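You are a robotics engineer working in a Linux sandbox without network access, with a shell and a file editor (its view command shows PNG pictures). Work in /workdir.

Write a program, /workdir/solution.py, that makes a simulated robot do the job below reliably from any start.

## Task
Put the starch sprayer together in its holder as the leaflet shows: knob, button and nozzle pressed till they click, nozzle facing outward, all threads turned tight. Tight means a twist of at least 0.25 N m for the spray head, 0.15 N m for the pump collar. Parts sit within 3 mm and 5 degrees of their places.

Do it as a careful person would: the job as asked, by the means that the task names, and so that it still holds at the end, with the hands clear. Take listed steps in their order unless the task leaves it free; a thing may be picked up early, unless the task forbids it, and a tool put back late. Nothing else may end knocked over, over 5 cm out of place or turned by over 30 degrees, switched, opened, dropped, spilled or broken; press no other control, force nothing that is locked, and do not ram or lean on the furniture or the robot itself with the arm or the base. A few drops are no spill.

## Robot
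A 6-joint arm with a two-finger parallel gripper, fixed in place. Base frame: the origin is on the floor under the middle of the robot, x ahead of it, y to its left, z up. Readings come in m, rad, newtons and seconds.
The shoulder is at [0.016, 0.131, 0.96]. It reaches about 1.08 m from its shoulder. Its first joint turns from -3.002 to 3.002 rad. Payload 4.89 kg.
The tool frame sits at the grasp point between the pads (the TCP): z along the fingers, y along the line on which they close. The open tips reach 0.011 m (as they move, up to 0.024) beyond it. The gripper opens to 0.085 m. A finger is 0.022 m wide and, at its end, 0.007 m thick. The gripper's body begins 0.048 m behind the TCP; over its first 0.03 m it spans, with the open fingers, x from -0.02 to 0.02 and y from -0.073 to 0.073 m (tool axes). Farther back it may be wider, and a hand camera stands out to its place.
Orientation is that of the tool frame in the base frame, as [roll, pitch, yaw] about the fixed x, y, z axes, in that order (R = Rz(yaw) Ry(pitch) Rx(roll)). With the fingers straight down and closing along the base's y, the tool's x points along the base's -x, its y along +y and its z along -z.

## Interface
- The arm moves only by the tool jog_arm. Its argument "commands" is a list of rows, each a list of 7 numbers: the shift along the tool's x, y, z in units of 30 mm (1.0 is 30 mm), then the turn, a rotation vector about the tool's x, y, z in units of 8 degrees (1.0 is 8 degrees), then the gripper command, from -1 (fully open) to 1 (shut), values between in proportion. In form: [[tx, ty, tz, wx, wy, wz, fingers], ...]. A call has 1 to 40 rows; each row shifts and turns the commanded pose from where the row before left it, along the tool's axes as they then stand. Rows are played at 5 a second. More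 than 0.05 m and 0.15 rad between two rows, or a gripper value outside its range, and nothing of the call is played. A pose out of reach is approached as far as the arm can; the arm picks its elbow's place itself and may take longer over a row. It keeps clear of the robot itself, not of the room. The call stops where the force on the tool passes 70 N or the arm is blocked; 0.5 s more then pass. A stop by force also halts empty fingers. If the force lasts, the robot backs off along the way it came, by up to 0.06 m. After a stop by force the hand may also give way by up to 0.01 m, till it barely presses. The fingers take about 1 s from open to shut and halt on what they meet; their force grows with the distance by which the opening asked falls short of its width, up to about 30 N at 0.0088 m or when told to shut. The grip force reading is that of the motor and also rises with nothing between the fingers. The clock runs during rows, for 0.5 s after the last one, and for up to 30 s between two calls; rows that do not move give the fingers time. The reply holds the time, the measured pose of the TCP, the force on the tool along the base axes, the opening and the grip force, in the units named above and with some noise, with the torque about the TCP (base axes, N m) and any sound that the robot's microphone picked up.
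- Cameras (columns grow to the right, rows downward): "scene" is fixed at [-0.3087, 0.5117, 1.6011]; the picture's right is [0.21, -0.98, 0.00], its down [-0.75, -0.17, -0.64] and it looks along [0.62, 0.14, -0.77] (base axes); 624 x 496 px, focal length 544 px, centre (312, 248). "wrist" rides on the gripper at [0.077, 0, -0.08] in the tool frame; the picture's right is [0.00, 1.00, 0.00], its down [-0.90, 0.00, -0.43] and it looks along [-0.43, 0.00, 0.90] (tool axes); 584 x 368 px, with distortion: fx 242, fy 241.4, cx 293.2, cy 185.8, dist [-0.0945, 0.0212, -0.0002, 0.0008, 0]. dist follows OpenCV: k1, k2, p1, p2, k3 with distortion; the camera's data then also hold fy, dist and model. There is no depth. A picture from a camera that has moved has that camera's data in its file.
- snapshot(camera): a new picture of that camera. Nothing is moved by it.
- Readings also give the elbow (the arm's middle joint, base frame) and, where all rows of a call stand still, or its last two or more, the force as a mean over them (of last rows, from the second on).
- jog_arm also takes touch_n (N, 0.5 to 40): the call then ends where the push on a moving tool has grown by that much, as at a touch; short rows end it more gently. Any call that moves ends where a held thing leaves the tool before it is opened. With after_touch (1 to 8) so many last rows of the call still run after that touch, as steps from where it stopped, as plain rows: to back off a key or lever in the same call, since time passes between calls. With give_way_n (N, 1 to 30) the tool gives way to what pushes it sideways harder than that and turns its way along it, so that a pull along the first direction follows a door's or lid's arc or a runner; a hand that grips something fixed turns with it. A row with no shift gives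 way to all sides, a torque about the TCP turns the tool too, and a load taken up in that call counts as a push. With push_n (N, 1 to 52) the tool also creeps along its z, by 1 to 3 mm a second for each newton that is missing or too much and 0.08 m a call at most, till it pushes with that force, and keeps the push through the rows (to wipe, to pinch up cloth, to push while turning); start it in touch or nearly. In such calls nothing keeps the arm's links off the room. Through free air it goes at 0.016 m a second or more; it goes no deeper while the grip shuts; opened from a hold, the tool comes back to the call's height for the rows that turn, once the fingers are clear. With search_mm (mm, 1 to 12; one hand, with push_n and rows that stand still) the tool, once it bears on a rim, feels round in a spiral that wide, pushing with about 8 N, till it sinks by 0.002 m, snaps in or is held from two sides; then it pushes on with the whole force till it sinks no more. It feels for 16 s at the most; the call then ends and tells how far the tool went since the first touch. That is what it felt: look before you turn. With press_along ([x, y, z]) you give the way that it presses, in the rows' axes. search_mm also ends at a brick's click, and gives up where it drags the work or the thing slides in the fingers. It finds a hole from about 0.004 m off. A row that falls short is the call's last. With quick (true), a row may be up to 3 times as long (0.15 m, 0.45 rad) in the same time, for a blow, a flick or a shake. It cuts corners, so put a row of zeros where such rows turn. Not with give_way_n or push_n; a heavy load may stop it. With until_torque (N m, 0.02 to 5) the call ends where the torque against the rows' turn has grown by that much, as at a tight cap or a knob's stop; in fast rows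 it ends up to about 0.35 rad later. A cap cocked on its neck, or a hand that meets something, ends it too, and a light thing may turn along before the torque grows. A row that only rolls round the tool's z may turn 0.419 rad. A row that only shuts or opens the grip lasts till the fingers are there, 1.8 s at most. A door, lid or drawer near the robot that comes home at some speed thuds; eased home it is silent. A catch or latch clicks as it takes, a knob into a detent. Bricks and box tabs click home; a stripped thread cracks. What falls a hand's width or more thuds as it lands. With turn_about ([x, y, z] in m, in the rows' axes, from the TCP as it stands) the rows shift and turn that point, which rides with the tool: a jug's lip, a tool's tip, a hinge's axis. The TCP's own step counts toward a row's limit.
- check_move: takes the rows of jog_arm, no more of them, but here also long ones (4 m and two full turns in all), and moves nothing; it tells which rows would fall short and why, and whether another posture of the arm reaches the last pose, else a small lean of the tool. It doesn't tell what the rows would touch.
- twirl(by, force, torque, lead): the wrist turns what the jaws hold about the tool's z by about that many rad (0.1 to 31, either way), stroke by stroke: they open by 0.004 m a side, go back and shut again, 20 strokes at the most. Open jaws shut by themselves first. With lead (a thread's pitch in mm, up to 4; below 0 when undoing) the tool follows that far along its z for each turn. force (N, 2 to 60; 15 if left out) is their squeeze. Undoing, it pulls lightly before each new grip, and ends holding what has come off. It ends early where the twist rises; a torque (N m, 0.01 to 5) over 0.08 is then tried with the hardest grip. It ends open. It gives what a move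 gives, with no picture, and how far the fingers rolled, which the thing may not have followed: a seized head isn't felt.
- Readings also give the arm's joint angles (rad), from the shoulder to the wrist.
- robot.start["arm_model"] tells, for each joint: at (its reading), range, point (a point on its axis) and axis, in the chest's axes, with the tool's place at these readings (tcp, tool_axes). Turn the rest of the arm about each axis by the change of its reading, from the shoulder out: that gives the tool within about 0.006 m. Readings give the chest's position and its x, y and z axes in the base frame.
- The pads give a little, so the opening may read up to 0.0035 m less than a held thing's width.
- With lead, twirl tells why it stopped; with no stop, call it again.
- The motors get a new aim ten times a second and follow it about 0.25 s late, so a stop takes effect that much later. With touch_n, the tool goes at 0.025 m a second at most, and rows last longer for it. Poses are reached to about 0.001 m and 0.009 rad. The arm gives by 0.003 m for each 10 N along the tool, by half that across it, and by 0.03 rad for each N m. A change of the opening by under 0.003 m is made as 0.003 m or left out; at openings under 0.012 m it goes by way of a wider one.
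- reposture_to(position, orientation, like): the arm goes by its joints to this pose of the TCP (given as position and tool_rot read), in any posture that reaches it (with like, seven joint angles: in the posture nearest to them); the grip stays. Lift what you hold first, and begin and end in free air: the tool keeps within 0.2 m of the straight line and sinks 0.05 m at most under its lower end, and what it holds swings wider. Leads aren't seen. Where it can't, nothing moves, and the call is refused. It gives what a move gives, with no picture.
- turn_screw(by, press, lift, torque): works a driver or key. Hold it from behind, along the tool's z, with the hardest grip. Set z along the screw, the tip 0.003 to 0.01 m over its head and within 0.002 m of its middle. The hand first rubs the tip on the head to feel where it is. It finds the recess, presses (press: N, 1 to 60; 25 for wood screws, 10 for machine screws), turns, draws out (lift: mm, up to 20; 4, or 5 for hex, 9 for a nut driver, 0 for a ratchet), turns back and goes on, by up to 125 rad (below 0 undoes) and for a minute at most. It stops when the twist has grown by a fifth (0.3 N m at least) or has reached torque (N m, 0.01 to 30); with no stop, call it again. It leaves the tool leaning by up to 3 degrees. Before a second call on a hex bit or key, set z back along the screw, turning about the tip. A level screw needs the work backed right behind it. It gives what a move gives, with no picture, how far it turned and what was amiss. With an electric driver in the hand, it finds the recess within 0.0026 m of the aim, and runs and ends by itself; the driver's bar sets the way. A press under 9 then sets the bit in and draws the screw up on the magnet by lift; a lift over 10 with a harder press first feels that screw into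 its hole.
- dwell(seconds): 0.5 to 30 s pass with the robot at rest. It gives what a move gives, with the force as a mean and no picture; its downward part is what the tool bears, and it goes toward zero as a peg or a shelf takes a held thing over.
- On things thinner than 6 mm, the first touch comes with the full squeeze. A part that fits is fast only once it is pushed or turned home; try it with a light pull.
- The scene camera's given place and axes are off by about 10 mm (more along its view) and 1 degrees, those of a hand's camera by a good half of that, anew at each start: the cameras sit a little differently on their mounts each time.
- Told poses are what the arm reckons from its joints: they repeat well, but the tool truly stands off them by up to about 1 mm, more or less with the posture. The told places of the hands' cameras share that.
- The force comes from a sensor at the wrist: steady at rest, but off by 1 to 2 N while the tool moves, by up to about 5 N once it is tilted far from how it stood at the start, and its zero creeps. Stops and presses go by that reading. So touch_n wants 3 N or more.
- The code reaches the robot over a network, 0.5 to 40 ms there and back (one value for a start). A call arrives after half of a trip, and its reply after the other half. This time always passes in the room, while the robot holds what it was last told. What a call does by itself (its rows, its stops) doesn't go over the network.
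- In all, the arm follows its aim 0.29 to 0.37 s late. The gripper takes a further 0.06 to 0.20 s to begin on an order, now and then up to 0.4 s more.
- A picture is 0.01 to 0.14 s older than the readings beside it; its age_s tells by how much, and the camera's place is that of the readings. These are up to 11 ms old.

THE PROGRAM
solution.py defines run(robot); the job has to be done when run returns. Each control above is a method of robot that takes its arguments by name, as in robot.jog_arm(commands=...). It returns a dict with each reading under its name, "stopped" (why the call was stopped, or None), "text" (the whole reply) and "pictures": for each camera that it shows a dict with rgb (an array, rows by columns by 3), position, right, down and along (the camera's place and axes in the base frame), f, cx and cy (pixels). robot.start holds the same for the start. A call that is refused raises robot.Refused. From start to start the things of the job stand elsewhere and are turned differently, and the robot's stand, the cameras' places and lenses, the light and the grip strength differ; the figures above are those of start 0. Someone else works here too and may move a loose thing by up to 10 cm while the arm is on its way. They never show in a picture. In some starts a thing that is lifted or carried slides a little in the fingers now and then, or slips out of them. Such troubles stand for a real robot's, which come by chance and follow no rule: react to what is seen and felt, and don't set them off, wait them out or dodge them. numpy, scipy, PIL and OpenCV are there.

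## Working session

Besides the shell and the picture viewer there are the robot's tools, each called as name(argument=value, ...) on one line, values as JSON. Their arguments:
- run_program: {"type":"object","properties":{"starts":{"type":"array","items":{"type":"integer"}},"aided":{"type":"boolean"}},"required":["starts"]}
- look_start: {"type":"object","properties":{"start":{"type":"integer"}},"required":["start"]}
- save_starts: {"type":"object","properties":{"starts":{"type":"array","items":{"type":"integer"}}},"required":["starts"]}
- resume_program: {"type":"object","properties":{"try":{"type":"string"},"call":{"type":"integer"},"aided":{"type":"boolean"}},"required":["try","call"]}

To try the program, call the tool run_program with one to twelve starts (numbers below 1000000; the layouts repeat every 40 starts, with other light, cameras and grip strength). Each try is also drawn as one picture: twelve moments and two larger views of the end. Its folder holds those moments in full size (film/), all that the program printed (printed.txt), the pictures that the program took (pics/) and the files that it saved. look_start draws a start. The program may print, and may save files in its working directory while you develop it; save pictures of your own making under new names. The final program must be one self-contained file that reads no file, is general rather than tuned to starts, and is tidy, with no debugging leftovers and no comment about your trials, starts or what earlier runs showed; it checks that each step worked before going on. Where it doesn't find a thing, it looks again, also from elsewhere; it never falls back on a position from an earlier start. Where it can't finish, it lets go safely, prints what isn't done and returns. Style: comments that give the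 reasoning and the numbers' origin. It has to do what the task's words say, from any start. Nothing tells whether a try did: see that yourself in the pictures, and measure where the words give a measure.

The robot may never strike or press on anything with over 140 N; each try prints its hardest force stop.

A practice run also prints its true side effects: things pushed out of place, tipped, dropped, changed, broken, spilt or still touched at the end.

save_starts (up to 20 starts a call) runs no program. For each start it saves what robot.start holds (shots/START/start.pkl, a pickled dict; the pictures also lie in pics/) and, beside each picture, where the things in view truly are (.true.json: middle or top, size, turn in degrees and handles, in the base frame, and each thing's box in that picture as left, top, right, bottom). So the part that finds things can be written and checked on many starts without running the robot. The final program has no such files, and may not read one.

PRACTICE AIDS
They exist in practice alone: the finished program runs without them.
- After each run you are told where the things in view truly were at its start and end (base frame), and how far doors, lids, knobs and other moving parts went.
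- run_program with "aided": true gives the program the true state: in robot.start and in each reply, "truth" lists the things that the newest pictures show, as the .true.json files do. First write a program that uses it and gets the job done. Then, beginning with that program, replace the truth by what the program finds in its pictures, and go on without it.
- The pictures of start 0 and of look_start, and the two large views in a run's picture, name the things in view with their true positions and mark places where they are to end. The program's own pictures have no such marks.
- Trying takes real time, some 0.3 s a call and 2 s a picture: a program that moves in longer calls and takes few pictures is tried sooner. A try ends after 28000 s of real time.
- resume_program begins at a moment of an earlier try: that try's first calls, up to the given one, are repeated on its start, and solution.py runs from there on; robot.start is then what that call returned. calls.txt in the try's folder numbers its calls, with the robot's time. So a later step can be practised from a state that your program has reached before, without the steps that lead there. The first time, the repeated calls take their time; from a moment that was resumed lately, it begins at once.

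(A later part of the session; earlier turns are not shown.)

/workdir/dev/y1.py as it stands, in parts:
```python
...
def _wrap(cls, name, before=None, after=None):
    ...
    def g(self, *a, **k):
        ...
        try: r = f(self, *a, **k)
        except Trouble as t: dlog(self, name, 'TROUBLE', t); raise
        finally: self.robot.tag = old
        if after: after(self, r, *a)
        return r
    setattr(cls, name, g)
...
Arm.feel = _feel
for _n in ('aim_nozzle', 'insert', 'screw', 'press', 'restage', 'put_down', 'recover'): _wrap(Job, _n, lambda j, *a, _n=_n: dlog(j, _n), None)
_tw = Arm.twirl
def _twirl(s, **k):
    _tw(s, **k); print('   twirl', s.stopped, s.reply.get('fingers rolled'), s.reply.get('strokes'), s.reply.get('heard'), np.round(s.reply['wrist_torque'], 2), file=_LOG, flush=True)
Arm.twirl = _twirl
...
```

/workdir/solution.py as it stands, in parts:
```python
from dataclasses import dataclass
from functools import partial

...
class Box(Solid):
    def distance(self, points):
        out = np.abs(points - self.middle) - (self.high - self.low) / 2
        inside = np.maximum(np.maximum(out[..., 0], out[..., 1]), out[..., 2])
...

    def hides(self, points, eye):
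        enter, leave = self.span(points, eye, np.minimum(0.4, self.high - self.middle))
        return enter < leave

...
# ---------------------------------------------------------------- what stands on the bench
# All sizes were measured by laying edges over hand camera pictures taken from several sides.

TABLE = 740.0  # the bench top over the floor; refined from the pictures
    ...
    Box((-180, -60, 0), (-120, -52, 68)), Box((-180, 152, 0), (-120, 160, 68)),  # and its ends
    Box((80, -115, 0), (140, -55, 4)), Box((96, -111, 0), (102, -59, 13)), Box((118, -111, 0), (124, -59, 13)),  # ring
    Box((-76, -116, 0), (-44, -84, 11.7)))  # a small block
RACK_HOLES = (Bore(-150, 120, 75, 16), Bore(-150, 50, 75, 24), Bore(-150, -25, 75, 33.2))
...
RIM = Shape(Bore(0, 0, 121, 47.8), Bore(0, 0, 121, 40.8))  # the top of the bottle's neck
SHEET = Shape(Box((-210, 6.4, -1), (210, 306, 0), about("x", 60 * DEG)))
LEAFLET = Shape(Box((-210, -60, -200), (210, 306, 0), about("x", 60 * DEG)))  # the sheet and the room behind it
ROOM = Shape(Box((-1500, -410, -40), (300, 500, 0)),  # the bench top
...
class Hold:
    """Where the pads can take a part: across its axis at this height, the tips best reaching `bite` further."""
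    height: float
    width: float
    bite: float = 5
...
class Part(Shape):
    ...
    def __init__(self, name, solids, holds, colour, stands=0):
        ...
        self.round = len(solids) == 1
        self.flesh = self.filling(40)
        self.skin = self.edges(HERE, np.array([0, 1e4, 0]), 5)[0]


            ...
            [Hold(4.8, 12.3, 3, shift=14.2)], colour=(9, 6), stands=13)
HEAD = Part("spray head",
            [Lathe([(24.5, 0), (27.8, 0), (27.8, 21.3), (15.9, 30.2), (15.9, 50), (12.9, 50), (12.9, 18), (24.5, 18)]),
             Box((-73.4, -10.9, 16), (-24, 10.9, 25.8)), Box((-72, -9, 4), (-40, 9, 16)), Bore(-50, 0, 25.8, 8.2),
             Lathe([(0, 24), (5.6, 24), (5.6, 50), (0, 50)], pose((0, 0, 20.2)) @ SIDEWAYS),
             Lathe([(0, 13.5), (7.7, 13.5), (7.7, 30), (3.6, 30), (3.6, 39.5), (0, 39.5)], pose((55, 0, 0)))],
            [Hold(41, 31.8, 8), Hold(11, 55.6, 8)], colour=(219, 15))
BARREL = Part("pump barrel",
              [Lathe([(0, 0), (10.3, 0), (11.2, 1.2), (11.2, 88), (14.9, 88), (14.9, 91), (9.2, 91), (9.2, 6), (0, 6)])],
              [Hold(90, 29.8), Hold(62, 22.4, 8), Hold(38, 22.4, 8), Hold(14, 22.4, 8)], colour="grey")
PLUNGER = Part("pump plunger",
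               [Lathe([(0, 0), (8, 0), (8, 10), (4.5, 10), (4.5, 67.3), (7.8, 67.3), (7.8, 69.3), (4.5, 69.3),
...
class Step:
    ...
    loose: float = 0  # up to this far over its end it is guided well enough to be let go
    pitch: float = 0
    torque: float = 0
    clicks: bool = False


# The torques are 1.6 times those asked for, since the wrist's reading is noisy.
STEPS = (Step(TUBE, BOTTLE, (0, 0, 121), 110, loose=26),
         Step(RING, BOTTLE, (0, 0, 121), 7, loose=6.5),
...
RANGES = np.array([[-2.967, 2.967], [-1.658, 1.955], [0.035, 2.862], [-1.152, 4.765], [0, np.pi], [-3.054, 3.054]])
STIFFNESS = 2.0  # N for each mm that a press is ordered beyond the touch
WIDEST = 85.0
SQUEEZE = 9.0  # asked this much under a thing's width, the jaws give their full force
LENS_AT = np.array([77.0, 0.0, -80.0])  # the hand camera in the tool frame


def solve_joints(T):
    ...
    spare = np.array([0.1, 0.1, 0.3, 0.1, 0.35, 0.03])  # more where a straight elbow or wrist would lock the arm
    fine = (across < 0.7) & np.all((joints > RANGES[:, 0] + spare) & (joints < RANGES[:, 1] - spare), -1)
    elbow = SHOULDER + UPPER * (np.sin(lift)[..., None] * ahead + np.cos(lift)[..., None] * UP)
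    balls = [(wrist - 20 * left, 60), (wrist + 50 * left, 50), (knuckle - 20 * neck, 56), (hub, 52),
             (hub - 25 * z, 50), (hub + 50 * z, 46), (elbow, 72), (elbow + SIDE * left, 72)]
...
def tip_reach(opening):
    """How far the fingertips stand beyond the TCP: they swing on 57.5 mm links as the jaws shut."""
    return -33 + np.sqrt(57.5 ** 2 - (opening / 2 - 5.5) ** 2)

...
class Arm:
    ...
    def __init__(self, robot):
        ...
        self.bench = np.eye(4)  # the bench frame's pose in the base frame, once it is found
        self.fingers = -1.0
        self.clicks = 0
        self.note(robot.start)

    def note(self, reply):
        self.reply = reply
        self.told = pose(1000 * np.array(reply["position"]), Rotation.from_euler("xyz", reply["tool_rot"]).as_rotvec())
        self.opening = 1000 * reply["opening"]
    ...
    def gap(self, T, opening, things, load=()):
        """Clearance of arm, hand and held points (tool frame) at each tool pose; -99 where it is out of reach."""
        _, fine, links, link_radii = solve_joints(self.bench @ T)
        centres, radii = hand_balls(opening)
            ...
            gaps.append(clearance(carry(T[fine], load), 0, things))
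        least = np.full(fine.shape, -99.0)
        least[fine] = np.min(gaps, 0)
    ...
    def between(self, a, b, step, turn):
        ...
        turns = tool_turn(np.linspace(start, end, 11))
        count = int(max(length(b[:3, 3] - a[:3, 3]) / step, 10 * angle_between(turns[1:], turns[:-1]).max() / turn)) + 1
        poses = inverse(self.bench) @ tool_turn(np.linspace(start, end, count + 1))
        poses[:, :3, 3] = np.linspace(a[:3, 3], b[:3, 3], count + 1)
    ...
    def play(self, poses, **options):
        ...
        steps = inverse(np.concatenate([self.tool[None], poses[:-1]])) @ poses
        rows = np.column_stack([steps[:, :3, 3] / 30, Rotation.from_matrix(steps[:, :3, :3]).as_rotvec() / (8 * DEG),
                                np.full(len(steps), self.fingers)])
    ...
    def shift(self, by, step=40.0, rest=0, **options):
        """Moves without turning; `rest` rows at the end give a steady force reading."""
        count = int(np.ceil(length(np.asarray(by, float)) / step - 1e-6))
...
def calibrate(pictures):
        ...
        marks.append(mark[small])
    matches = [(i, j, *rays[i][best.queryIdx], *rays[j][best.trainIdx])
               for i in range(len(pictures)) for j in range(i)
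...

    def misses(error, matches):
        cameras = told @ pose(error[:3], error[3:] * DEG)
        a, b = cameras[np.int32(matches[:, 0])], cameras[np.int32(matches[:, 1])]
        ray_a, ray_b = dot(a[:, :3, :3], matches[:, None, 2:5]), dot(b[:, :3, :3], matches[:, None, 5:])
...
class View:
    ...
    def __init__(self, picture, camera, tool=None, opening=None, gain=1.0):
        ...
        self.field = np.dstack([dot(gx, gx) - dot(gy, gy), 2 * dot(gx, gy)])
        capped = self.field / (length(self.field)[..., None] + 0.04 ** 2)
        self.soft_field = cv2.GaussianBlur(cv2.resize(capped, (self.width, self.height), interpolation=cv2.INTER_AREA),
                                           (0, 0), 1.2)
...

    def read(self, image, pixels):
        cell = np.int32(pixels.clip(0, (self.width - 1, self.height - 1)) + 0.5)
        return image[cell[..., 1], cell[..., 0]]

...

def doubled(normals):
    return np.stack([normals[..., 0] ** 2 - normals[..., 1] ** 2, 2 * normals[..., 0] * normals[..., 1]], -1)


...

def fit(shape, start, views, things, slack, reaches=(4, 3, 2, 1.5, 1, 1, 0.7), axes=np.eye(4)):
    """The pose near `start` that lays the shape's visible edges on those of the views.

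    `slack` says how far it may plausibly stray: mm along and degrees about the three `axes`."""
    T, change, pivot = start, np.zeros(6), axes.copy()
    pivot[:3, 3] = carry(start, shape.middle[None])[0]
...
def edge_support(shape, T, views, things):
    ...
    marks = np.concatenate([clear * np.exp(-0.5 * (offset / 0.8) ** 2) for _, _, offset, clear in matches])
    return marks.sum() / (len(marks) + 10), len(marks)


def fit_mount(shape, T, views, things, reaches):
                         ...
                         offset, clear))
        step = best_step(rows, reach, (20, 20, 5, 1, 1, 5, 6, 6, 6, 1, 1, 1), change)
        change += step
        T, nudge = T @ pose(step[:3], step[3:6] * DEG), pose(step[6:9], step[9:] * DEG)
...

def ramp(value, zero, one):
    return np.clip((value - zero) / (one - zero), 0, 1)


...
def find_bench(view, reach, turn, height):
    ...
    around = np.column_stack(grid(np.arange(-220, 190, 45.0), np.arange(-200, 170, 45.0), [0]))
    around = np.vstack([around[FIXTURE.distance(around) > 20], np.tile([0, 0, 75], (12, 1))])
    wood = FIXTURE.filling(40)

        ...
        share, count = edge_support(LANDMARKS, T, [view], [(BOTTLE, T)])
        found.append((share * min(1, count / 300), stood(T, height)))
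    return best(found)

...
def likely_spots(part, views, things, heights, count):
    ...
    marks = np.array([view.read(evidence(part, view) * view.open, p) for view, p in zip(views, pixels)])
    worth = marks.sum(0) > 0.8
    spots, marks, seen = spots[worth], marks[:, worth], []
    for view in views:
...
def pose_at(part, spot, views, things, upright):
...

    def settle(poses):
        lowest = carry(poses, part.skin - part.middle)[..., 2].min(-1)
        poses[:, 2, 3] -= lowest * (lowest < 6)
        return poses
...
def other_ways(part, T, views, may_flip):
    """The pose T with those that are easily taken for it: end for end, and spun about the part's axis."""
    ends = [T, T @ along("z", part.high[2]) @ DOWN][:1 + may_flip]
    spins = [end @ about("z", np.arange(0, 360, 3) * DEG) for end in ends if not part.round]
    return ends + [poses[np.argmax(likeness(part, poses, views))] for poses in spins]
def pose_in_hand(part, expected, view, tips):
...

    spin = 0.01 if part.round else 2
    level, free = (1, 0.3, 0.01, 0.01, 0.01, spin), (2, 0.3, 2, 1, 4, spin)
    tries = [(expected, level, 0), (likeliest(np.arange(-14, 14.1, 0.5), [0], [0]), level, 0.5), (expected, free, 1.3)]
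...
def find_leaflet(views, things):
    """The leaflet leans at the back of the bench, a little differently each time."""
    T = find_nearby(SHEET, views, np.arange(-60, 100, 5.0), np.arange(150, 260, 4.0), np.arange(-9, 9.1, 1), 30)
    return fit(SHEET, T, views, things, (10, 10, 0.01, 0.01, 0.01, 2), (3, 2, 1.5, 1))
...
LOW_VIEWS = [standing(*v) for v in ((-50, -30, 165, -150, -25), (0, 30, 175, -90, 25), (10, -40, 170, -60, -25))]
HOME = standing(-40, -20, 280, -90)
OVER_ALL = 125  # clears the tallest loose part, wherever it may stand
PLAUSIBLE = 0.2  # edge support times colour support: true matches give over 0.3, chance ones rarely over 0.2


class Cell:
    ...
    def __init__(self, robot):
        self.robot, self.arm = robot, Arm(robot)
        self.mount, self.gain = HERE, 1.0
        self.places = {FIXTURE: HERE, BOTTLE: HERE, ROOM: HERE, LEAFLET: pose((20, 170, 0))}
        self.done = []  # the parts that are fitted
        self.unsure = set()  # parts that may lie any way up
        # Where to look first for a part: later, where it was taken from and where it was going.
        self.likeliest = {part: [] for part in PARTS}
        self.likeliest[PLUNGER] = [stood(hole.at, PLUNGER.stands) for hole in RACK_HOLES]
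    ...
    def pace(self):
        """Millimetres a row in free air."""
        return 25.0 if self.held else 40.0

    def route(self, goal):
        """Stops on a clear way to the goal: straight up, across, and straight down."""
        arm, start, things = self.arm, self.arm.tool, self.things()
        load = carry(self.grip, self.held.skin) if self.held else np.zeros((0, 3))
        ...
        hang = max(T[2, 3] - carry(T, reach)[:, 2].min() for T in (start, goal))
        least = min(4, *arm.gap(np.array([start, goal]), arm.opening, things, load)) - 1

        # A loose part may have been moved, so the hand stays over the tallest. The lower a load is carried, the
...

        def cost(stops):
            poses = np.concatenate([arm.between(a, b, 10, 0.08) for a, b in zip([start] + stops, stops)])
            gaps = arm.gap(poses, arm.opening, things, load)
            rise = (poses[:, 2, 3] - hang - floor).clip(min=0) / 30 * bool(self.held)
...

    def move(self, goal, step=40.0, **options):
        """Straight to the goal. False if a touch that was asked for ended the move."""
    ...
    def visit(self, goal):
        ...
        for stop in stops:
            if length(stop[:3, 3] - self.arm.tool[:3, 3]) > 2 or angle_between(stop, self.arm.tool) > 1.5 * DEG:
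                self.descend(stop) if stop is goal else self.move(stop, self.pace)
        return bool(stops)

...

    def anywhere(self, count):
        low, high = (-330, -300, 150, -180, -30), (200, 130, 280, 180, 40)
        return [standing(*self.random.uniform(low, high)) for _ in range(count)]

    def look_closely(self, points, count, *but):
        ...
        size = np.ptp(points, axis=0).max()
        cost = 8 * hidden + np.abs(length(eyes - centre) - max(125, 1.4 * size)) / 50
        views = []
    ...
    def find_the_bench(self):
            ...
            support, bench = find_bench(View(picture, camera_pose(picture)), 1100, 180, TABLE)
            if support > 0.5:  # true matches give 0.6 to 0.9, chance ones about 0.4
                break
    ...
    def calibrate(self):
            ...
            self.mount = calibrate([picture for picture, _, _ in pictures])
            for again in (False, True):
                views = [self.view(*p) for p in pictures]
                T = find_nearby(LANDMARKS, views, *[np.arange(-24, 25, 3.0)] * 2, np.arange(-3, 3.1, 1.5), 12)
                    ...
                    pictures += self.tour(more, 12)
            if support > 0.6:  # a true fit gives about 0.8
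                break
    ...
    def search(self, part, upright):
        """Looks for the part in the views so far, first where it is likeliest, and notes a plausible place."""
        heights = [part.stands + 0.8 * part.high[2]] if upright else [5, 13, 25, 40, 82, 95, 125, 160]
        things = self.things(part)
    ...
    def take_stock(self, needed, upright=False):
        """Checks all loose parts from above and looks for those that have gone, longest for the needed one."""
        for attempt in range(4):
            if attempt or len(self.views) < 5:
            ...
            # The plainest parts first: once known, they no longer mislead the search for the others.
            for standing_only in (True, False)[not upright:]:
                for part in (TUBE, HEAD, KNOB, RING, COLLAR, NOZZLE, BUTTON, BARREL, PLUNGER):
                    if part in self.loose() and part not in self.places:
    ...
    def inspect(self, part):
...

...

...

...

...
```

```bash
cd /workdir && dev/show.sh 032_start283; python tmp/c1.py 032_start283 8 60 | cut -c1-150
```

```text
[7 191s] bottle 0.4 -0.2 0.1 -0.1 -0.1 0.0 true [-0.5 -0.2 62.9]
[7 191s] inspect sealing ring -0.3 0.2 113.0 -2.4 3.4 0.0 q 0.38 | -T [-1. 0.6 -4.9] tilt 4/10 yaw -0/16
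[7 191s] press
[13 200s] approach False [0.4 0.1 6.9] F [-0.5 -0.2 0.7]
[15 203s] push 6 0 F [-0.8 -0.6 6.8]
[21 212s] approach True [0.7 0.1 0.1] F [-0.8 0.4 0.5]
[28 222s] approach True [ 0.9 0.3 -0. ] F [ 0. -0.4 0.3]
[38 234s] bottle 0.6 -0.1 0.1 -0.1 -0.1 0.0 true [-0.5 -0.2 62.9]
[38 234s] inspect sealing ring 0.3 1.5 115.0 2.1 4.6 -0.0 q 0.41 | -T [-0.3 1.6 -2.9] tilt 5/10 yaw 0/16
[38 234s] press
[44 245s] approach False [-0.5 0.5 6.6] F [-0.9 -0.2 0.3]
[46 248s] push 7 0 F [-1.2 -0.8 7.2]
[52 257s] approach True [-0.1 -0.1 0.1] F [-0.5 0.2 0.3]
[59 267s] approach True [ 0.1 -0. -0.3] F [-0.6 0.1 -0.2]
[69 279s] bottle 0.6 -0.3 0.2 -0.1 -0.2 -0.0 true [-0.5 -0.2 62.9]
[69 279s] inspect sealing ring 0.3 0.4 116.1 1.9 -0.2 -0.0 q 0.63 | -T [0.8 0.6 2.2] tilt 2/0 yaw -0/16
[69 279s] press
[75 291s] approach True [ 0.4 -0. 0.9] F [-0.4 -0.6 3. ]
[76 292s] push 6 0 F [-0.6 -1.3 6.3]
[78 295s] recover
8 192.9 jog_arm press sealing ring {'commands': 1} [ 58.   45.3 157.3] hd -80 tilt 0 op 15.9 [-0.2  0.1  0. ]  
9 194.7 jog_arm press sealing ring {'commands': 5} [  0.1  -0.  168.8] hd -110 tilt 0 op 15.9 [-0.3  0.5  0. ]  
10 195.6 jog_arm press sealing ring {'commands': 1} [  0.3  -0.2 164.9] hd -110 tilt 0 op 15.9 [-0.1  0.7 -0.3]  
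11 196.7 jog_arm press sealing ring {'commands': 2} [  0.3  -0.1 154.9] hd -110 tilt 0 op 15.9 [-0.6 -0.2  0.7]  
12 198.0 jog_arm press sealing ring {'commands': 3} [  0.3  -0.1 155. ] hd -110 tilt 0 op 15.9 [-0.2 -0.3  0.5]  
13 199.9 jog_arm approach  {'commands': 8, 'touch_n': 5} [  0.5   0.2 150.4] hd -110 tilt 0 op 15.9 [-0.5  0.2  0.7]  stopped in row 7: the force on t
14 201.3 jog_arm press sealing ring {'commands': 3} [  0.5   0.4 150.4] hd -110 tilt 0 op 15.9 [-0.3  0.3  4.8]  
15 202.6 jog_arm press sealing ring {'commands': 3} [  0.6   0.5 150.3] hd -110 tilt 0 op 15.9 [-0.9 -0.1  6.8]  
16 203.9 jog_arm press sealing ring {'commands': 3} [  0.6   0.5 150.4] hd -110 tilt 0 op 15.9 [-0.1  0.6  2.7]  
17 205.0 jog_arm press sealing ring {'commands': 2} [  0.5   0.4 179.4] hd -110 tilt 0 op 15.9 [-0.5  0.4 -0.2]  
18 206.4 jog_arm  {'commands': 1} [  0.5   0.5 179.5] hd -110 tilt 0 op 58.4 [ 0.   0.4 -0.3]  
19 209.3 jog_arm  {'commands': 10} [ -0.2   0.2 170.6] hd -180 tilt 0 op 58.4 [-0.2  0.   0.4]  
20 210.3 jog_arm  {'commands': 1} [ -0.4  -0.2 165.5] hd -180 tilt 0 op 58.4 [ 0.   0.4 -0.1]  
21 211.8 jog_arm approach  {'commands': 4, 'touch_n': 5} [  0.8   0.2 145.9] hd 180 tilt 0 op 58.4 [-0.3  0.8  0.5]  
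22 213.1 jog_arm  {'commands': 1} [  0.3  -0.2 146. ] hd 180 tilt 0 op 39.6 [-0.3  0.5  0.3]  
23 214.3 jog_arm  {'commands': 1} [  0.3  -0.2 146. ] hd 180 tilt 0 op 58.4 [-0.1  0.8  0.5]  
24 215.4 jog_arm  {'commands': 2} [  0.3  -0.2 175.8] hd 180 tilt 0 op 58.4 [-0.3  0.3  0.2]  
25 216.3 jog_arm  {'commands': 1} [  0.3  -0.2 175.9] hd 180 tilt 0 op 58.4 [-0.3  0.2 -0.3]  
26 219.7 jog_arm  {'commands': 13} [  0.1   0.1 170.4] hd -90 tilt 0 op 58.4 [0.  0.2 0.5]  
27 220.6 jog_arm  {'commands': 1} [ -0.2  -0.2 166.3] hd -90 tilt 0 op 58.4 [0.1 0.1 0.3]  
28 222.3 jog_arm approach  {'commands': 5, 'touch_n': 5} [  1.    0.3 145.8] hd -90 tilt 0 op 58.4 [-0.3 -0.3  0.3]  
29 223.6 jog_arm  {'commands': 1} [  1.    0.3 145.8] hd -90 tilt 0 op 39.6 [-0.3  0.   0.2]  
30 224.9 jog_arm  {'commands': 1} [  1.    0.3 145.8] hd -90 tilt 0 op 58.4 [-0.3 -0.4  0.5]  
31 226.0 jog_arm  {'commands': 2} [  0.9   0.5 175.6] hd -90 tilt 0 op 58.4 [-0.6  0.1 -0.3]  
32 227.5 jog_arm inspect sealing ri {'commands': 1} [  0.9   0.5 175.6] hd -90 tilt 0 op 85.3 [-0.5  0.3 -0.1]  
33 228.8 jog_arm inspect sealing ri {'commands': 2} [ -4.7  24.7 156.8] hd -80 tilt 0 op 85.3 [-0.9  0.1  0. ]  
34 229.7 jog_arm inspect sealing ri {'commands': 1} [ -4.8  24.6 156.8] hd -80 tilt 0 op 85.3 [-0.5  0.1  0.1]  
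36 233.6 jog_arm inspect sealing ri {'commands': 15} [  5.8   0.  164. ] hd 180 tilt 25 op 85.3 [-1.2  0.4  0.4]  
37 234.5 jog_arm inspect sealing ri {'commands': 1} [  6.1   0.3 164. ] hd 180 tilt 25 op 85.3 [-1.2  0.5  0.4]  
39 236.5 jog_arm press sealing ring {'commands': 1} [  6.2   0.1 164. ] hd 180 tilt 25 op 15.6 [-1.2  0.5  0.2]  
40 239.6 jog_arm press sealing ring {'commands': 11} [  0.3   0.8 169.5] hd -110 tilt 0 op 15.6 [ 0.   0.2 -0.1]  
41 240.4 jog_arm press sealing ring {'commands': 1} [  0.5  -0.5 163.9] hd -110 tilt 0 op 15.6 [-0.3  0.1  0.9]  
42 241.6 jog_arm press sealing ring {'commands': 2} [  0.1   0.5 156.4] hd -110 tilt 0 op 15.6 [-0.1  0.2  0.3]  
43 242.8 jog_arm press sealing ring {'commands': 3} [  0.1   0.5 156.5] hd -110 tilt 0 op 15.6 [0.2 0.5 0.2]  
44 245.0 jog_arm approach  {'commands': 9, 'touch_n': 5} [ -0.2   0.7 150.1] hd -110 tilt 0 op 15.6 [-0.8  0.5  0.3]  stopped in row 8: the force on t
45 246.5 jog_arm press sealing ring {'commands': 3} [ -0.1   0.7 150.1] hd -110 tilt 0 op 15.6 [-0.9  0.6  4.9]  
46 247.8 jog_arm press sealing ring {'commands': 3} [ -0.    0.8 150.1] hd -110 tilt 0 op 15.6 [-1.3  0.4  7.1]  
47 249.0 jog_arm press sealing ring {'commands': 3} [  0.2   0.5 150.2] hd -110 tilt 0 op 15.6 [-0.6  0.9  3.1]  
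48 250.1 jog_arm press sealing ring {'commands': 2} [  0.2   0.2 179.4] hd -110 tilt 0 op 15.6 [-0.6 -0.1 -0.3]  
49 251.8 jog_arm  {'commands': 1} [  0.3   0.3 179.5] hd -110 tilt 0 op 58.0 [-0.8  0.1 -0.1]  
50 254.7 jog_arm  {'commands': 10} [  0.2   0.6 170.5] hd 180 tilt 0 op 58.0 [0.1 0.2 0.2]  
51 255.5 jog_arm  {'commands': 1} [  0.3   0.5 165.7] hd -180 tilt 0 op 58.0 [-0.1  0.1  0.1]  
52 257.0 jog_arm approach  {'commands': 4, 'touch_n': 5} [  0.3   0.1 145.9] hd -180 tilt 0 op 58.0 [-0.2  0.5  0.3]  
53 258.3 jog_arm  {'commands': 1} [  0.2  -0.2 145.7] hd -180 tilt 0 op 38.8 [-0.3  0.5  0.3]  
54 259.6 jog_arm  {'commands': 1} [  0.1  -0.2 145.7] hd -180 tilt 0 op 58.0 [-0.2  1.  -0.1]  
55 260.7 jog_arm  {'commands': 2} [  0.4  -0.  175.7] hd -180 tilt 1 op 58.0 [-0.3  0.  -0.2]  
56 261.6 jog_arm  {'commands': 1} [  0.4  -0.  175.7] hd -180 tilt 1 op 58.0 [-0.2  0.2 -0.2]  
57 265.0 jog_arm  {'commands': 13} [  0.3  -0.1 170.9] hd -90 tilt 0 op 58.0 [-0.5 -0.2  0.3]  
58 265.9 jog_arm  {'commands': 1} [  0.3  -0.2 165.8] hd -90 tilt 0 op 58.0 [-0.4  0.2  0.7]  
59 267.4 jog_arm approach  {'commands': 4, 'touch_n': 5} [  0.5   0.2 145.5] hd -90 tilt 0 op 58.0 [-0.3  0.5 -0.2]  
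60 268.6 jog_arm  {'commands': 1} [  0.5   0.2 145.5] hd -90 tilt 0 op 38.8 [-0.2  0.4  0. ]  
```

```bash
cd /workdir && sed -i 's/self.from_above(tips, 58, 39, turn/self.from_above(tips, 58, 37, turn/; s/self.arm.jaws(39)/self.arm.jaws(37)/' src/80_job.py; grep -E "inspect spray nozzle.*tilt [0-9]+/[2-9]( |\.)" runs/0[23]*/dev.txt | cut -c1-190; grep -c "" runs/030*/dev.txt; grep -hE "push [0-9]+ [0-9]" runs/030*/dev.txt | cut -c1-110
```

```text
runs/024_start227/dev.txt:[546 881s cpu55] inspect spray nozzle 56.4 2.4 137.8 0.9 6.7 2.6 q 0.63 | minus truth [ 0.2  2.  -0.9] tilt 7/7 yaw 3/3
runs/024_start227/dev.txt:[567 908s cpu56] inspect spray nozzle 55.9 2.5 132.6 1.2 0.5 0.2 q 0.46 | minus truth [-0.4  1.8 -0.5] tilt 1/2 yaw 0/3
runs/030_start294/dev.txt:[515 865s cpu47] inspect spray nozzle 53.7 2.4 133.3 0.6 1.5 3.8 q 0.57 | minus truth [-0.5 -0.   0.2] tilt 2/2 yaw 4/2
runs/030_start283/dev.txt:140
runs/030_start294/dev.txt:120
runs/030_start296/dev.txt:114
runs/030_start301/dev.txt:119
runs/030_start307/dev.txt:127
runs/030_start312/dev.txt:111
runs/030_start319/dev.txt:114
runs/030_start324/dev.txt:117
[139 200s cpu21]   push 13 0 F [-1.7 -0.2 12.5]
[158 228s cpu22]   push 12 0 F [-1.5 -1.6 12.9]
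[464 832s cpu100]   push 17 1 F [-1.2 -1.8 16.7] part [  0.8   0.8 167.8]
[507 894s cpu103]   push 9 2 F [-1.1 -2.   8.8] part [-50.2   0.  120. ]
[596 1023s cpu123]   push 11 3 F [ 1.  -0.3 10. ] part [ 55.3  -0.9 131.7]
[408 726s cpu42]   push 17 1 F [-0.  -0.6 18.2] part [ -0.3   1.4 167.6]
[451 783s cpu44]   push 11 2 F [-1.7  0.7 11.6] part [-50.6  -1.6 120.1]
[503 852s cpu47]   push 12 3 F [ 1.6 -0.7 12.4] part [ 55.8   2.9 131.9]
[401 744s cpu52]   push 18 1 F [-1.8 -2.3 18.6] part [1.00e-01 1.40e+00 1.68e+02]
[385 735s cpu36]   push 18 1 F [-0.3 -3.6 17.7] part [  0.7   3.  168.6]
[430 804s cpu40]   push 12 2 F [-1.6 -1.6 12.3] part [-49.8   1.1 120.6]
[485 876s cpu43]   push 13 3 F [ 1.2 -1.8 13.3] part [ 56.1   1.9 131.9]
[452 796s cpu55]   push 16 1 F [ 0.1 -1.6 16.2] part [  0.4   1.4 168.1]
[497 854s cpu57]   push 10 2 F [-1.5 -1.7  9.3] part [-50.   -0.  120.2]
[549 919s cpu59]   push 12 3 F [ 1.  -0.2 11.7] part [ 57.5   0.3 131.7]
[369 668s cpu35]   push 16 1 F [-0.  -0.1 16.1] part [ -0.2   1.  167.7]
[413 740s cpu38]   push 9 2 F [ 0.2 -0.3  9.8] part [-55.2  -1.1 119.3]
[463 808s cpu41]   push 13 3 F [ 1.  -0.3 13.1] part [ 58.1   0.9 131.2]
[375 704s cpu34]   push 16 1 F [-0.4  0.2 16.8] part [3.000e-01 1.000e-01 1.681e+02]
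[418 773s cpu36]   push 8 2 F [-0.9 -0.1  8.9] part [-50.4  -0.5 120.6]
[467 842s cpu40]   push 16 3 F [ 2.9 -0.8 15.8] part [ 57.2  -0.4 131.6]
[397 696s cpu40]   push 17 1 F [ 0.1  1.2 16. ] part [ -0.7   1.  167.9]
[447 759s cpu43]   push 11 2 F [-0.8 -0.2 10.6] part [-49.6  -0.8 120.3]
[497 826s cpu46]   push 12 3 F [ 1.1 -0.2 11.6] part [ 55.7   2.1 131.7]
```

```bash
cd /workdir && export OMP_NUM_THREADS=1 && cp -r src tmp/src_before_tidy && cat > tmp/ed8.py <<'E'
exec(open('/workdir/dev/ed.py').read())
# ---- geometry
sub(10,'''from dataclasses import dataclass
''','''"""Puts the starch sprayer together in its holder, in the leaflet's order.

The scene camera finds the holder. The hand camera is then calibrated on the holder and the rack, and finds the parts
by laying models of their edges and colours over its pictures. Each step is a loop: look at the part, do the next
thing that it needs (take it, set it in, press it, turn it), and look again. A step is done only when its part is seen
in its seat and any click or twist that goes with it was heard or felt. The same loop deals with a part that was
moved or that slipped from the fingers.

Lengths are in mm, angles in rad, and poses are 4 x 4 matrices. Places are in the bench frame: its origin is on the
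bench top under the holder's middle, x points to the side wall, y to the leaflet and z up.
"""
from dataclasses import dataclass
''')
sub(10,'''    def hides(self, points, eye):
        enter, leave = self.span(points, eye, np.minimum(0.4, self.high - self.middle))
''','''    def hides(self, points, eye):
        enter, leave = self.span(points, eye, np.minimum(0.4, self.high - self.middle))  # so as not to hide its edges
''')
sub(10,'''    def distance(self, points):
        out = np.abs(points - self.middle)''','''    """A block that fills its bounds."""

    def distance(self, points):
        out = np.abs(points - self.middle)''')
# ---- models
sub(20,'''# All sizes were measured by laying edges over hand camera pictures taken from several sides.
''','''# Sizes and hues are measured from hand camera pictures, by laying the models' edges over views from several sides.
''')
sub(20,'''    Box((80, -115, 0), (140, -55, 4)), Box((96, -111, 0), (102, -59, 13)), Box((118, -111, 0), (124, -59, 13)),  # ring
''','''    Box((80, -115, 0), (140, -55, 4)),  # the ring's stand
    Box((96, -111, 0), (102, -59, 13)), Box((118, -111, 0), (124, -59, 13)),  # and its rails
''')
sub(20,'''SHEET = Shape(Box((-210, 6.4, -1), (210, 306, 0), about("x", 60 * DEG)))
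''','''SHEET = Shape(Box((-210, 6.4, -1), (210, 306, 0), about("x", 60 * DEG)))  # the leaflet's face, A3 and leaning back
''')
sub(20,'''    """Where the pads can take a part: across its axis at this height, the tips best reaching `bite` further."""
''','''    """Where the pads can take a part: across its axis at this height, the tips best reaching `bite` further.
    A part's first hold is for when it stands upright; the others are for when it has fallen."""
''')
sub(20,'''        self.flesh = self.filling(40)
        self.skin = self.edges(HERE, np.array([0, 1e4, 0]), 5)[0]
''','''        self.flesh = self.filling(40)  # points at which to sample its colour
        self.skin = self.edges(HERE, np.array([0, 1e4, 0]), 5)[0]  # points that must keep clear of other things
''')
cut(20,'''HEAD = Part("spray head",''','''            [Hold(41, 31.8, 8)''','''HEAD = Part("spray head",
            [Lathe([(24.5, 0), (27.8, 0), (27.8, 21.3), (15.9, 30.2), (15.9, 50), (12.9, 50), (12.9, 18), (24.5, 18)]),
             Box((-73.4, -10.9, 16), (-24, 10.9, 25.8)), Box((-72, -9, 4), (-40, 9, 16)),  # the handle
             Bore(-50, 0, 25.8, 8.2),  # the button's hole
             Lathe([(0, 24), (5.6, 24), (5.6, 50), (0, 50)], pose((0, 0, 20.2)) @ SIDEWAYS),  # the pipe and its peg
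             Lathe([(0, 13.5), (7.7, 13.5), (7.7, 30), (3.6, 30), (3.6, 39.5), (0, 39.5)], pose((55, 0, 0)))],
''')
sub(20,'''              [Lathe([(0, 0), (10.3, 0), (11.2, 1.2), (11.2, 88), (14.9, 88), (14.9, 91), (9.2, 91), (9.2, 6), (0, 6)])],
''','''              [Lathe([(0, 0), (10.3, 0), (11.2, 1.2), (11.2, 88), (14.9, 88), (14.9, 91), (9.2, 91), (9.2, 6),
                      (0, 6)])],
''')
sub(20,'''    pitch: float = 0
    torque: float = 0
''','''    pitch: float = 0  # of its thread, if it has one
    torque: float = 0  # N m to tighten it with
''')
sub(20,'''# The torques are 1.6 times those asked for, since the wrist's reading is noisy.
''','''# The leaflet's order. The torques are 1.6 times the 0.25 and 0.15 N m asked for, since the wrist's reading is noisy.
''')
# ---- arm
sub(30,'''STIFFNESS = 2.0  # N for each mm that a press is ordered beyond the touch
WIDEST = 85.0
SQUEEZE = 9.0  # asked this much under a thing's width, the jaws give their full force
LENS_AT = np.array([77.0, 0.0, -80.0])  # the hand camera in the tool frame
''','''# From the robot's description.
STIFFNESS = 2.0  # N for each mm that a press is ordered beyond the touch: the arm gives 0.3 mm a newton, the joints 0.2
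WIDEST = 85.0  # the jaws' full opening
SQUEEZE = 9.0  # asked this much under a thing's width, the jaws give their full force
LENS_AT = np.array([77.0, 0.0, -80.0])  # the hand camera in the tool frame
ROW_SHIFT, ROW_TURN, MOST_ROWS = 30.0, 8 * DEG, 40  # jog_arm's units, and the rows that one call takes
FAST_SHIFT, FAST_TURN = 40.0, 0.13  # a row's length in free air, safely under the 50 mm and 0.15 rad allowed
''')
sub(30,'''    """How far the fingertips stand beyond the TCP: they swing on 57.5 mm links as the jaws shut."""
''','''    """How far the fingertips stand beyond the TCP. They swing on 57.5 mm links, from the stated 11 mm to 24 mm."""
''')
sub(30,'''    balls = [(wrist - 20 * left, 60)''','''    # The balls' radii are those of the housings, as the scene camera shows them.
    balls = [(wrist - 20 * left, 60)''')
sub(30,'''    fine = (across < 0.7) & np.all(''','''    off_axis = across < 0.7  # a wrist near the first joint's axis would swing that joint about
    fine = off_axis & np.all(''')
sub(30,'''        self.fingers = -1.0
        self.clicks = 0
        self.note(robot.start)

    def note(self, reply):
        self.reply = reply
''','''        self.fingers = -1.0  # the gripper command that every row repeats
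        self.clicks = 0  # how many have been heard
        self.note(robot.start)

    def note(self, reply):
        """Keeps the readings of a reply."""
''')
sub(30,'''        count = int(max(length(b[:3, 3] - a[:3, 3]) / step, 10 * angle_between(turns[1:], turns[:-1]).max() / turn)) + 1
''','''        count = int(max(length((b - a)[:3, 3]) / step, 10 * angle_between(turns[1:], turns[:-1]).max() / turn)) + 1
''')
cut(30,'''        rows = np.column_stack([steps''','''        """Moves without turning;''','''        turns = Rotation.from_matrix(steps[:, :3, :3]).as_rotvec()
        rows = np.column_stack([steps[:, :3, 3] / ROW_SHIFT, turns / ROW_TURN, np.full(len(steps), self.fingers)])
        for first in range(0, len(rows), MOST_ROWS):
            self.note(self.robot.jog_arm(commands=rows[first:first + MOST_ROWS].tolist(), **options))
            if self.stopped:
                return False
        return True

    def line(self, goal, step, **options):
        return self.play(self.between(self.tool, goal, step, FAST_TURN), **options)

    def shift(self, by, step=FAST_SHIFT, rest=0, **options):
''')
# ---- vision
sub(40,'''    matches = [(i, j, *rays[i]''','''    # Lowe's test: a match counts only if it is clearly better than the runner-up.
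    matches = [(i, j, *rays[i]''')
sub(40,'''    def misses(error, matches):
''','''    def misses(error, matches):
        """By how many pixels each pair of sight lines misses, to first order (Sampson's distance)."""
''')
sub(40,'''        capped = self.field / (length(self.field)[..., None] + 0.04 ** 2)
''','''        capped = self.field / (length(self.field)[..., None] + 0.04 ** 2)  # 4 % a pixel stands out from the grain
''')
sub(40,'''    def read(self, image, pixels):
''','''    def read(self, image, pixels):
        """The values of an image of this view's size at the nearest pixels."""
''')
sub(40,'''def doubled(normals):
''','''def doubled(normals):
    """Directions with their angles doubled, so that light-to-dark and dark-to-light edges count alike."""
''')
sub(40,'''def fit(shape, start, views, things, slack, reaches=(4, 3, 2, 1.5, 1, 1, 0.7), axes=np.eye(4)):
    """The pose near `start` that lays the shape's visible edges on those of the views.

    `slack` says how far it may plausibly stray: mm along and degrees about the three `axes`."""
''','''def fit(shape, start, views, things, slack, reaches=(4, 3, 2, 1.5, 1, 1, 0.7), axes=HERE):
    """The pose near `start` that lays the shape's visible edges on those of the views.

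    `slack` says how far it may plausibly stray: mm along and degrees about the three `axes`.
    `reaches` are the pixels within which edges are paired, round by round."""
''')
sub(40,'''    return marks.sum() / (len(marks) + 10), len(marks)
''','''    return marks.sum() / (len(marks) + 10), len(marks)  # the 10 keeps a few lucky points from counting as proof
''')
sub(40,'''        step = best_step(rows, reach, (20, 20, 5, 1, 1, 5, 6, 6, 6, 1, 1, 1), change)
''','''        # The shape stands level on the bench; the seat has about the error that the robot's description gives it.
        step = best_step(rows, reach, (20, 20, 5, 1, 1, 5, 6, 6, 6, 1, 1, 1), change)
''')
# ---- finding
sub(50,'''def ramp(value, zero, one):
''','''def ramp(value, zero, one):
    """A soft threshold: 0 at `zero`, 1 at `one`."""
''')
sub(50,'''    around = np.vstack([around[FIXTURE.distance(around) > 20], np.tile([0, 0, 75], (12, 1))])
''','''    around = np.vstack([around[FIXTURE.distance(around) > 20], np.tile([0, 0, 75], (12, 1))])  # table and bottle
''')
sub(50,'''        found.append((share * min(1, count / 300), stood(T, height)))
''','''        found.append((share * min(1, count / 300), stood(T, height)))  # under 300 points, little of it is in view
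''')
sub(50,'''    worth = marks.sum(0) > 0.8
''','''    worth = marks.sum(0) > 0.8  # about one clear sighting
''')
sub(50,'''    def settle(poses):
        lowest''','''    def settle(poses):
        """What is nearly down on the bench, or sunk in it, rests on it."""
        lowest''')
sub(50,'''    ends = [T, T @ along("z", part.high[2]) @ DOWN][:1 + may_flip]
''','''    ends = [T, T @ along("z", part.high[2]) @ DOWN] if may_flip else [T]
''')
sub(50,'''    spin = 0.01 if part.round else 2
''','''    # Each try has a start, its freedom and the doubt against it. Across the pads, which are 22 mm wide, a part
    # can slide 14 mm at most and still be held.
    spin = 0.01 if part.round else 2
''')
sub(50,'''    """The leaflet leans at the back of the bench, a little differently each time."""
''','''    """The leaflet leans somewhere at the back of the bench, and the hand has to keep off it."""
''')
# ---- cell
sub(60,'''HOME = standing(-40, -20, 280, -90)
OVER_ALL = 125  # clears the tallest loose part, wherever it may stand
PLAUSIBLE = 0.2  # edge support times colour support: true matches give over 0.3, chance ones rarely over 0.2
''','''HOME = standing(-40, -20, 280, -90)  # the fingertips 80 mm over the finished sprayer
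OVER_ALL = 125  # clears the tallest loose part (114 mm), wherever it may stand
PLAUSIBLE = 0.2  # for edge support times colour support; clutter seldom gets nearly half of both right
''')
sub(60,'''        self.mount, self.gain = HERE, 1.0
        self.places = {FIXTURE: HERE, BOTTLE: HERE, ROOM: HERE, LEAFLET: pose((20, 170, 0))}
''','''        self.mount, self.gain = HERE, 1.0  # the hand camera's true seat, and its white balance
        # Till the leaflet is found, the arm keeps off the whole back of the bench.
        self.places = {FIXTURE: HERE, BOTTLE: HERE, ROOM: HERE, LEAFLET: pose((20, 170, 0))}
''')
sub(60,'''        # Where to look first for a part: later, where it was taken from and where it was going.
''','''        # Where to look first for a part: where it was taken from or was going, and for the plunger in the rack.
''')
sub(60,'''        """Millimetres a row in free air."""
        return 25.0 if self.held else 40.0
''','''        """Millimetres a row in free air; a load goes gently, so as not to be flung if it comes loose."""
        return 25.0 if self.held else FAST_SHIFT
''')
sub(60,'''        """Stops on a clear way to the goal: straight up, across, and straight down."""
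''','''        """Stops on a clear way to the goal: straight up, across, and straight down. Empty if there is none."""
''')
sub(60,'''        least = min(4, *arm.gap(np.array([start, goal]), arm.opening, things, load)) - 1
''','''        ends = arm.gap(np.array([start, goal]), arm.opening, things, load)
        if ends[1] == OUT_OF_REACH:
            return []
        least = min(4, *ends) - 1  # 3 mm covers the models' error, unless an end of the way is tighter than that
''')
sub(30,'''        """Clearance of arm, hand and held points (tool frame) at each tool pose; -99 where it is out of reach."""
''','''        """Clearance of arm, hand and held points (tool frame) at each tool pose."""
''')
sub(30,'''np.full(fine.shape, -99.0)''','''np.full(fine.shape, OUT_OF_REACH)''')
sub(30,'''safely under the 50 mm and 0.15 rad allowed
''','''safely under the 50 mm and 0.15 rad allowed
OUT_OF_REACH = -99.0  # stands for the clearance of a pose that the arm can't take
''')
sub(60,'''        def cost(stops):
''','''        def cost(stops):
            """One for each 10 mm, and more where a load is high or the way passes within 15 mm of something."""
''')
sub(60,'''    def move(self, goal, step=40.0, **options):''','''    def move(self, goal, step=FAST_SHIFT, **options):''')
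sub(60,'''            if length(stop[:3, 3] - self.arm.tool[:3, 3]) > 2 or angle_between(stop, self.arm.tool) > 1.5 * DEG:
                self.descend(stop) if stop is goal else self.move(stop, self.pace)
''','''            if length((stop - self.arm.tool)[:3, 3]) <= 2 and angle_between(stop, self.arm.tool) <= 1.5 * DEG:
                continue  # it is there already, as nearly as the arm reaches a pose
            if stop is goal:
                self.descend(stop)
            else:
                self.move(stop, self.pace)
''')
sub(60,'''    def anywhere(self, count):
''','''    def anywhere(self, count):
        """Further places to look from, spread over the bench."""
''')
sub(60,'''        cost = 8 * hidden +''','''        # From 125 mm a pixel is half a millimetre. Views 55 degrees apart tell depth about as well as width.
        cost = 8 * hidden +''')
sub(60,'''  # true matches give 0.6 to 0.9, chance ones about 0.4''','''  # clutter can mimic up to 0.4 of the edges''')
sub(60,'''  # a true fit gives about 0.8''','''  # most edges then lie within a pixel of the model's''')
sub(60,'''            for again in (False, True):
                views''','''            for again in (False, True):  # the first fit makes it safe to go lower for more pictures
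                views''')
sub(60,'''        heights = [part.stands''','''        # One that has fallen may lie on the bench, the holder, the rack or the sprayer.
        heights = [part.stands''')
sub(60,'''            for standing_only in (True, False)[not upright:]:
''','''            for standing_only in (True, False) if upright else (False,):
''')
sub(60,'''        """Checks all loose parts from above and looks for those that have gone, longest for the needed one."""
''','''        """Checks all loose parts from above and looks for those that have gone; for the needed ones, again and
        again from other places. With `upright`, they are first sought standing as they were laid out."""
''')
sub(60,'''            found = self.best_of(part, other_ways(part, other, views, True) + [T] * unsure, views)
''','''            found = self.best_of(part, other_ways(part, other, views, True) + ([T] if unsure else []), views)
''')
sub(60,'''  # from close by, chance gives grey under 0.14''','''  # grey on grey shows fewer of its edges''')
sub(60,'''        on_bottle = points[:, 2].max() > 110 and np.hypot(*T[:2, 3]) < 80
''','''        on_bottle = points[:, 2].max() > 110 and np.hypot(*T[:2, 3]) < 80  # up at its neck, within the head's span
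''')
# ---- plans
sub(70,'''    slant, slope = lean(T @ G @ DOWN), np.abs((T @ G)[:, 2, 1])
''','''    # Best is a grip from straight above, with level jaws, centred on the pads and near the part's middle.
    slant, slope = lean(T @ G @ DOWN), np.abs((T @ G)[:, 2, 1])
''')
sub(70,'''    """The cost of a wrist near the end of its roll."""
''','''    """The cost of a wrist near the end of its roll, which is at 3.05 rad."""
''')
sub(70,'''    opening = width + 7
    checks''','''    opening = width + 7  # the pads give 3.5 mm, and as much again frees the part
    # Tool poses, the jaws' opening there, the least room that will do, and how much more room is worth.
    checks''')
sub(70,'''    fine = clearance(carry(G, centres), radii, [(part, HERE)]) > -1.3
''','''    fine = clearance(carry(G, centres), radii, [(part, HERE)]) > -1.3  # only the pads' give may overlap the part
''')
sub(70,'''    for back, hold in ((back, hold) for back in (25, 80) for hold in part.holds):
''','''    for back, hold in ((back, hold) for back in (25, 80) for hold in part.holds):  # the long way is for under things
''')
sub(70,'''def seat(step, places):
    """Where the step's part belongs. The head starts 11.5 degrees round, since tight is that much over two turns on."""
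''','''def seat(step, places):
    """Where the step's part belongs. The head's thread is tight 11.5 degrees beyond two turns, so it starts that
    much round and ends with its spout as the leaflet shows. The nozzle points the same way, outward."""
''')
sub(70,'''def seat_goals(step, places):
''','''def seat_goals(step, places):
    """The part over its seat: the lower the better, and a round one spun any way."""
''')
# ---- job
sub(80,'''FIRM = 30  # N, the most that a push fit needs; these click at 10 to 18 N


class Job(Cell):
''','''FIRM = 30  # N, the most that a push fit needs


class Job(Cell):
    """The handling and fitting of the parts."""

''')
sub(80,'''    def pick(self, part, grasp, lifted=True):
''','''    def pick(self, part, grasp, lifted=True):
        """Takes the part, and checks by the jaws' opening that it is held as planned."""
''')
sub(80,'''    def check_grip(self):
''','''    def check_grip(self):
        """Looks how the part sits in the fingers now, since it may have slid on the way."""
''')
sub(80,'''        for checked in (False, True):
            tool''','''        for checked in (False, True):  # once to get there, once more to allow for how it then sits in the hand
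            tool''')
sub(80,'''    def put_down(self, goals):
''','''    def put_down(self, goals):
        """Sets the held part down by touch. It may roll or topple, so its pose is in doubt afterwards."""
''')
sub(80,'''                if grasp is None or grasp.cost > 7:
''','''                if grasp is None or grasp.cost > 7:  # a plain grip costs 2 to 6
''')
sub(80,'''        turn = 2 * np.pi * (step.rests / step.pitch + 0.5)
''','''        turn = 2 * np.pi * (step.rests / step.pitch + 0.5)  # its whole thread, and half a turn to spare
''')
sub(80,'''        If one side is up on the rim, 7 mm higher, jaws that close to its size just over the rim ease it off."""''',
'''        If one side is up on the rim, 7 mm higher, jaws that close to under its 40 mm just over the rim ease it off."""''')
sub(80,'''    def aim_nozzle(self, by):
''','''    def aim_nozzle(self, by):
        """Turns the nozzle on its peg, with the pads on either side of its spout."""
''')
sub(80,'''                self.screw(step) if step.pitch else self.press(step)
''','''                if step.pitch:
                    self.screw(step)
                else:
                    self.press(step)
''')
sub(80,'''                if part is not NOZZLE or abs(turn) < 3.5 * DEG:
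''','''                if part is not NOZZLE or abs(turn) < 3.5 * DEG:  # of the 5 allowed; the rest is for the pictures
''')
cut(80,'''    def recover(self, part):''',None,'''    def empty_hand(self):
        """Puts a held part on a free spot of the bench, as near upright as it can be brought."""
        if self.held:
            for tip in (0, 90 * DEG, 180 * DEG, lean(DOWN @ self.grip)):  # the last is just as it hangs
                goals = bench_goals(self.held, tip, self.things())
                if placing(self.arm, self.grip, self.width, goals, self.things()):
                    break
            self.put_down(goals)

    def recover(self, part):
        """After trouble: empties the hand and sees where everything is now. A lost part's own search does that."""
        self.empty_hand()
        if part in self.places:
            self.take_stock([])

    def fit_part(self, step):
        """Works at a step till it is done. That takes two or three rounds; 16 leave room for several mishaps."""
        troubled, searches = False, 0
        for _ in range(16):
            try:
                if troubled:
                    self.recover(step.part)
                    troubled = False
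                if step.part is HEAD and (HEAD not in self.places or length(self.places[HEAD][:2, 3]) > 10):
                    self.make_room()  # while the head is not yet on the bottle
                if self.advance(step):
                    self.done.append(step.part)
                    print(f"the {step.part.name} is fitted")
                    return
            except Exception as trouble:  # a refused call or a fit that breaks down calls for a new look, too
                print(trouble)
                troubled = True
                searches += isinstance(trouble, Lost)
                if searches == 2:
                    break
        raise Trouble(f"the {step.part.name} could not be fitted")

    def assemble(self):
        self.find_the_bench()
        self.calibrate()
        self.take_stock(PARTS, upright=True)
        self.track_bottle(self.look_closely(RIM.edges(HERE, UP * 500, 10)[0], 2, BOTTLE))
        for step in STEPS:
            self.fit_part(step)

    def finish(self):
        """Leaves the hand empty and clear."""
        try:
            self.empty_hand()
        except Trouble as trouble:
            print(trouble)
        if self.held:  # with no way to a free spot, it is lowered till it rests on whatever is under it
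            self.arm.shift(-self.arm.tool[2, 3] * UP, step=3, touch_n=4)
            self.let_go(self.width + 10)
        self.visit(HOME)


def run(robot):
    job = Job(robot)
    for stage in (job.assemble, job.finish):
        try:
            stage()
        except Exception as trouble:  # whatever went wrong, the hand is still to be cleared and the state told
            print(trouble)
    missing = [part.name for part in PARTS if part not in job.done]
    print("not done: " + ", ".join(missing) if missing else "the sprayer is put together")
''')
# ---- dev harness
sub('/workdir/dev/y1.py','''        except Trouble as t: dlog(self, name, 'TROUBLE', t); raise
''','''        except Trouble as t: dlog(self, name, 'TROUBLE', t); raise
        except Exception as t:
            import traceback; traceback.print_exc(file=_LOG); _LOG.flush(); print('CRASH in', name, repr(t)); raise
''')
sub('/workdir/dev/y1.py','''s.reply.get('fingers rolled'), s.reply.get('strokes'), s.reply.get('heard'), np.round(s.reply['wrist_torque'], 2)''','''s.robot.last.get('fingers rolled'), s.robot.last.get('strokes'), s.robot.last.get('heard'), np.round(s.robot.last['wrist_torque'], 2)''')
sub('/workdir/dev/y1.py',''''restage', 'put_down', 'recover'):''',''''restage', 'put_down', 'recover', 'roll_out', 'make_room', 'finish'):''')
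E
python tmp/ed8.py && ./build.sh && awk 'length>120{print FILENAME": "FNR": "length}' src/*.py; grep -n "\.reply" src/*.py; python -m pyflakes solution.py 2>&1 | head
```

```text
1931 solution.py
python3.13: No module named pyflakes
```

```bash
cd /workdir && cat > dev/y3.py <<'E'
# ---- own fault injection: nozzle set 20 degrees round, no press in insert, threads reported cocked once
_seat, _insert, _push, _misfit = seat, Job.insert, Job.push, Job.misfit
_state = dict(twist=0, nopush=False, cocked=set())
def seat(step, places):
    return _seat(step, places) @ about('z', _state['twist'] * DEG * (step.part is NOZZLE))
def _insert2(job, step):
    _state.update(twist=20, nopush=True)
    try: return _insert(job, step)
    finally: _state.update(twist=0, nopush=False)
def _push2(job, *a): return 0 if _state['nopush'] else _push(job, *a)
def _misfit2(job, step):
    a, h, t, u = _misfit(job, step)
    if step.pitch and step.part in job.fast and step.part not in _state['cocked']:
        _state['cocked'].add(step.part); dlog(job, 'INJECT cocked'); h = 5
    return a, h, t, u
Job.insert, Job.push, Job.misfit = _insert2, _push2, _misfit2
E
./build.sh dev/spy.py dev/y1.py dev/y3.py
```

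```text
2041 solution.py
```

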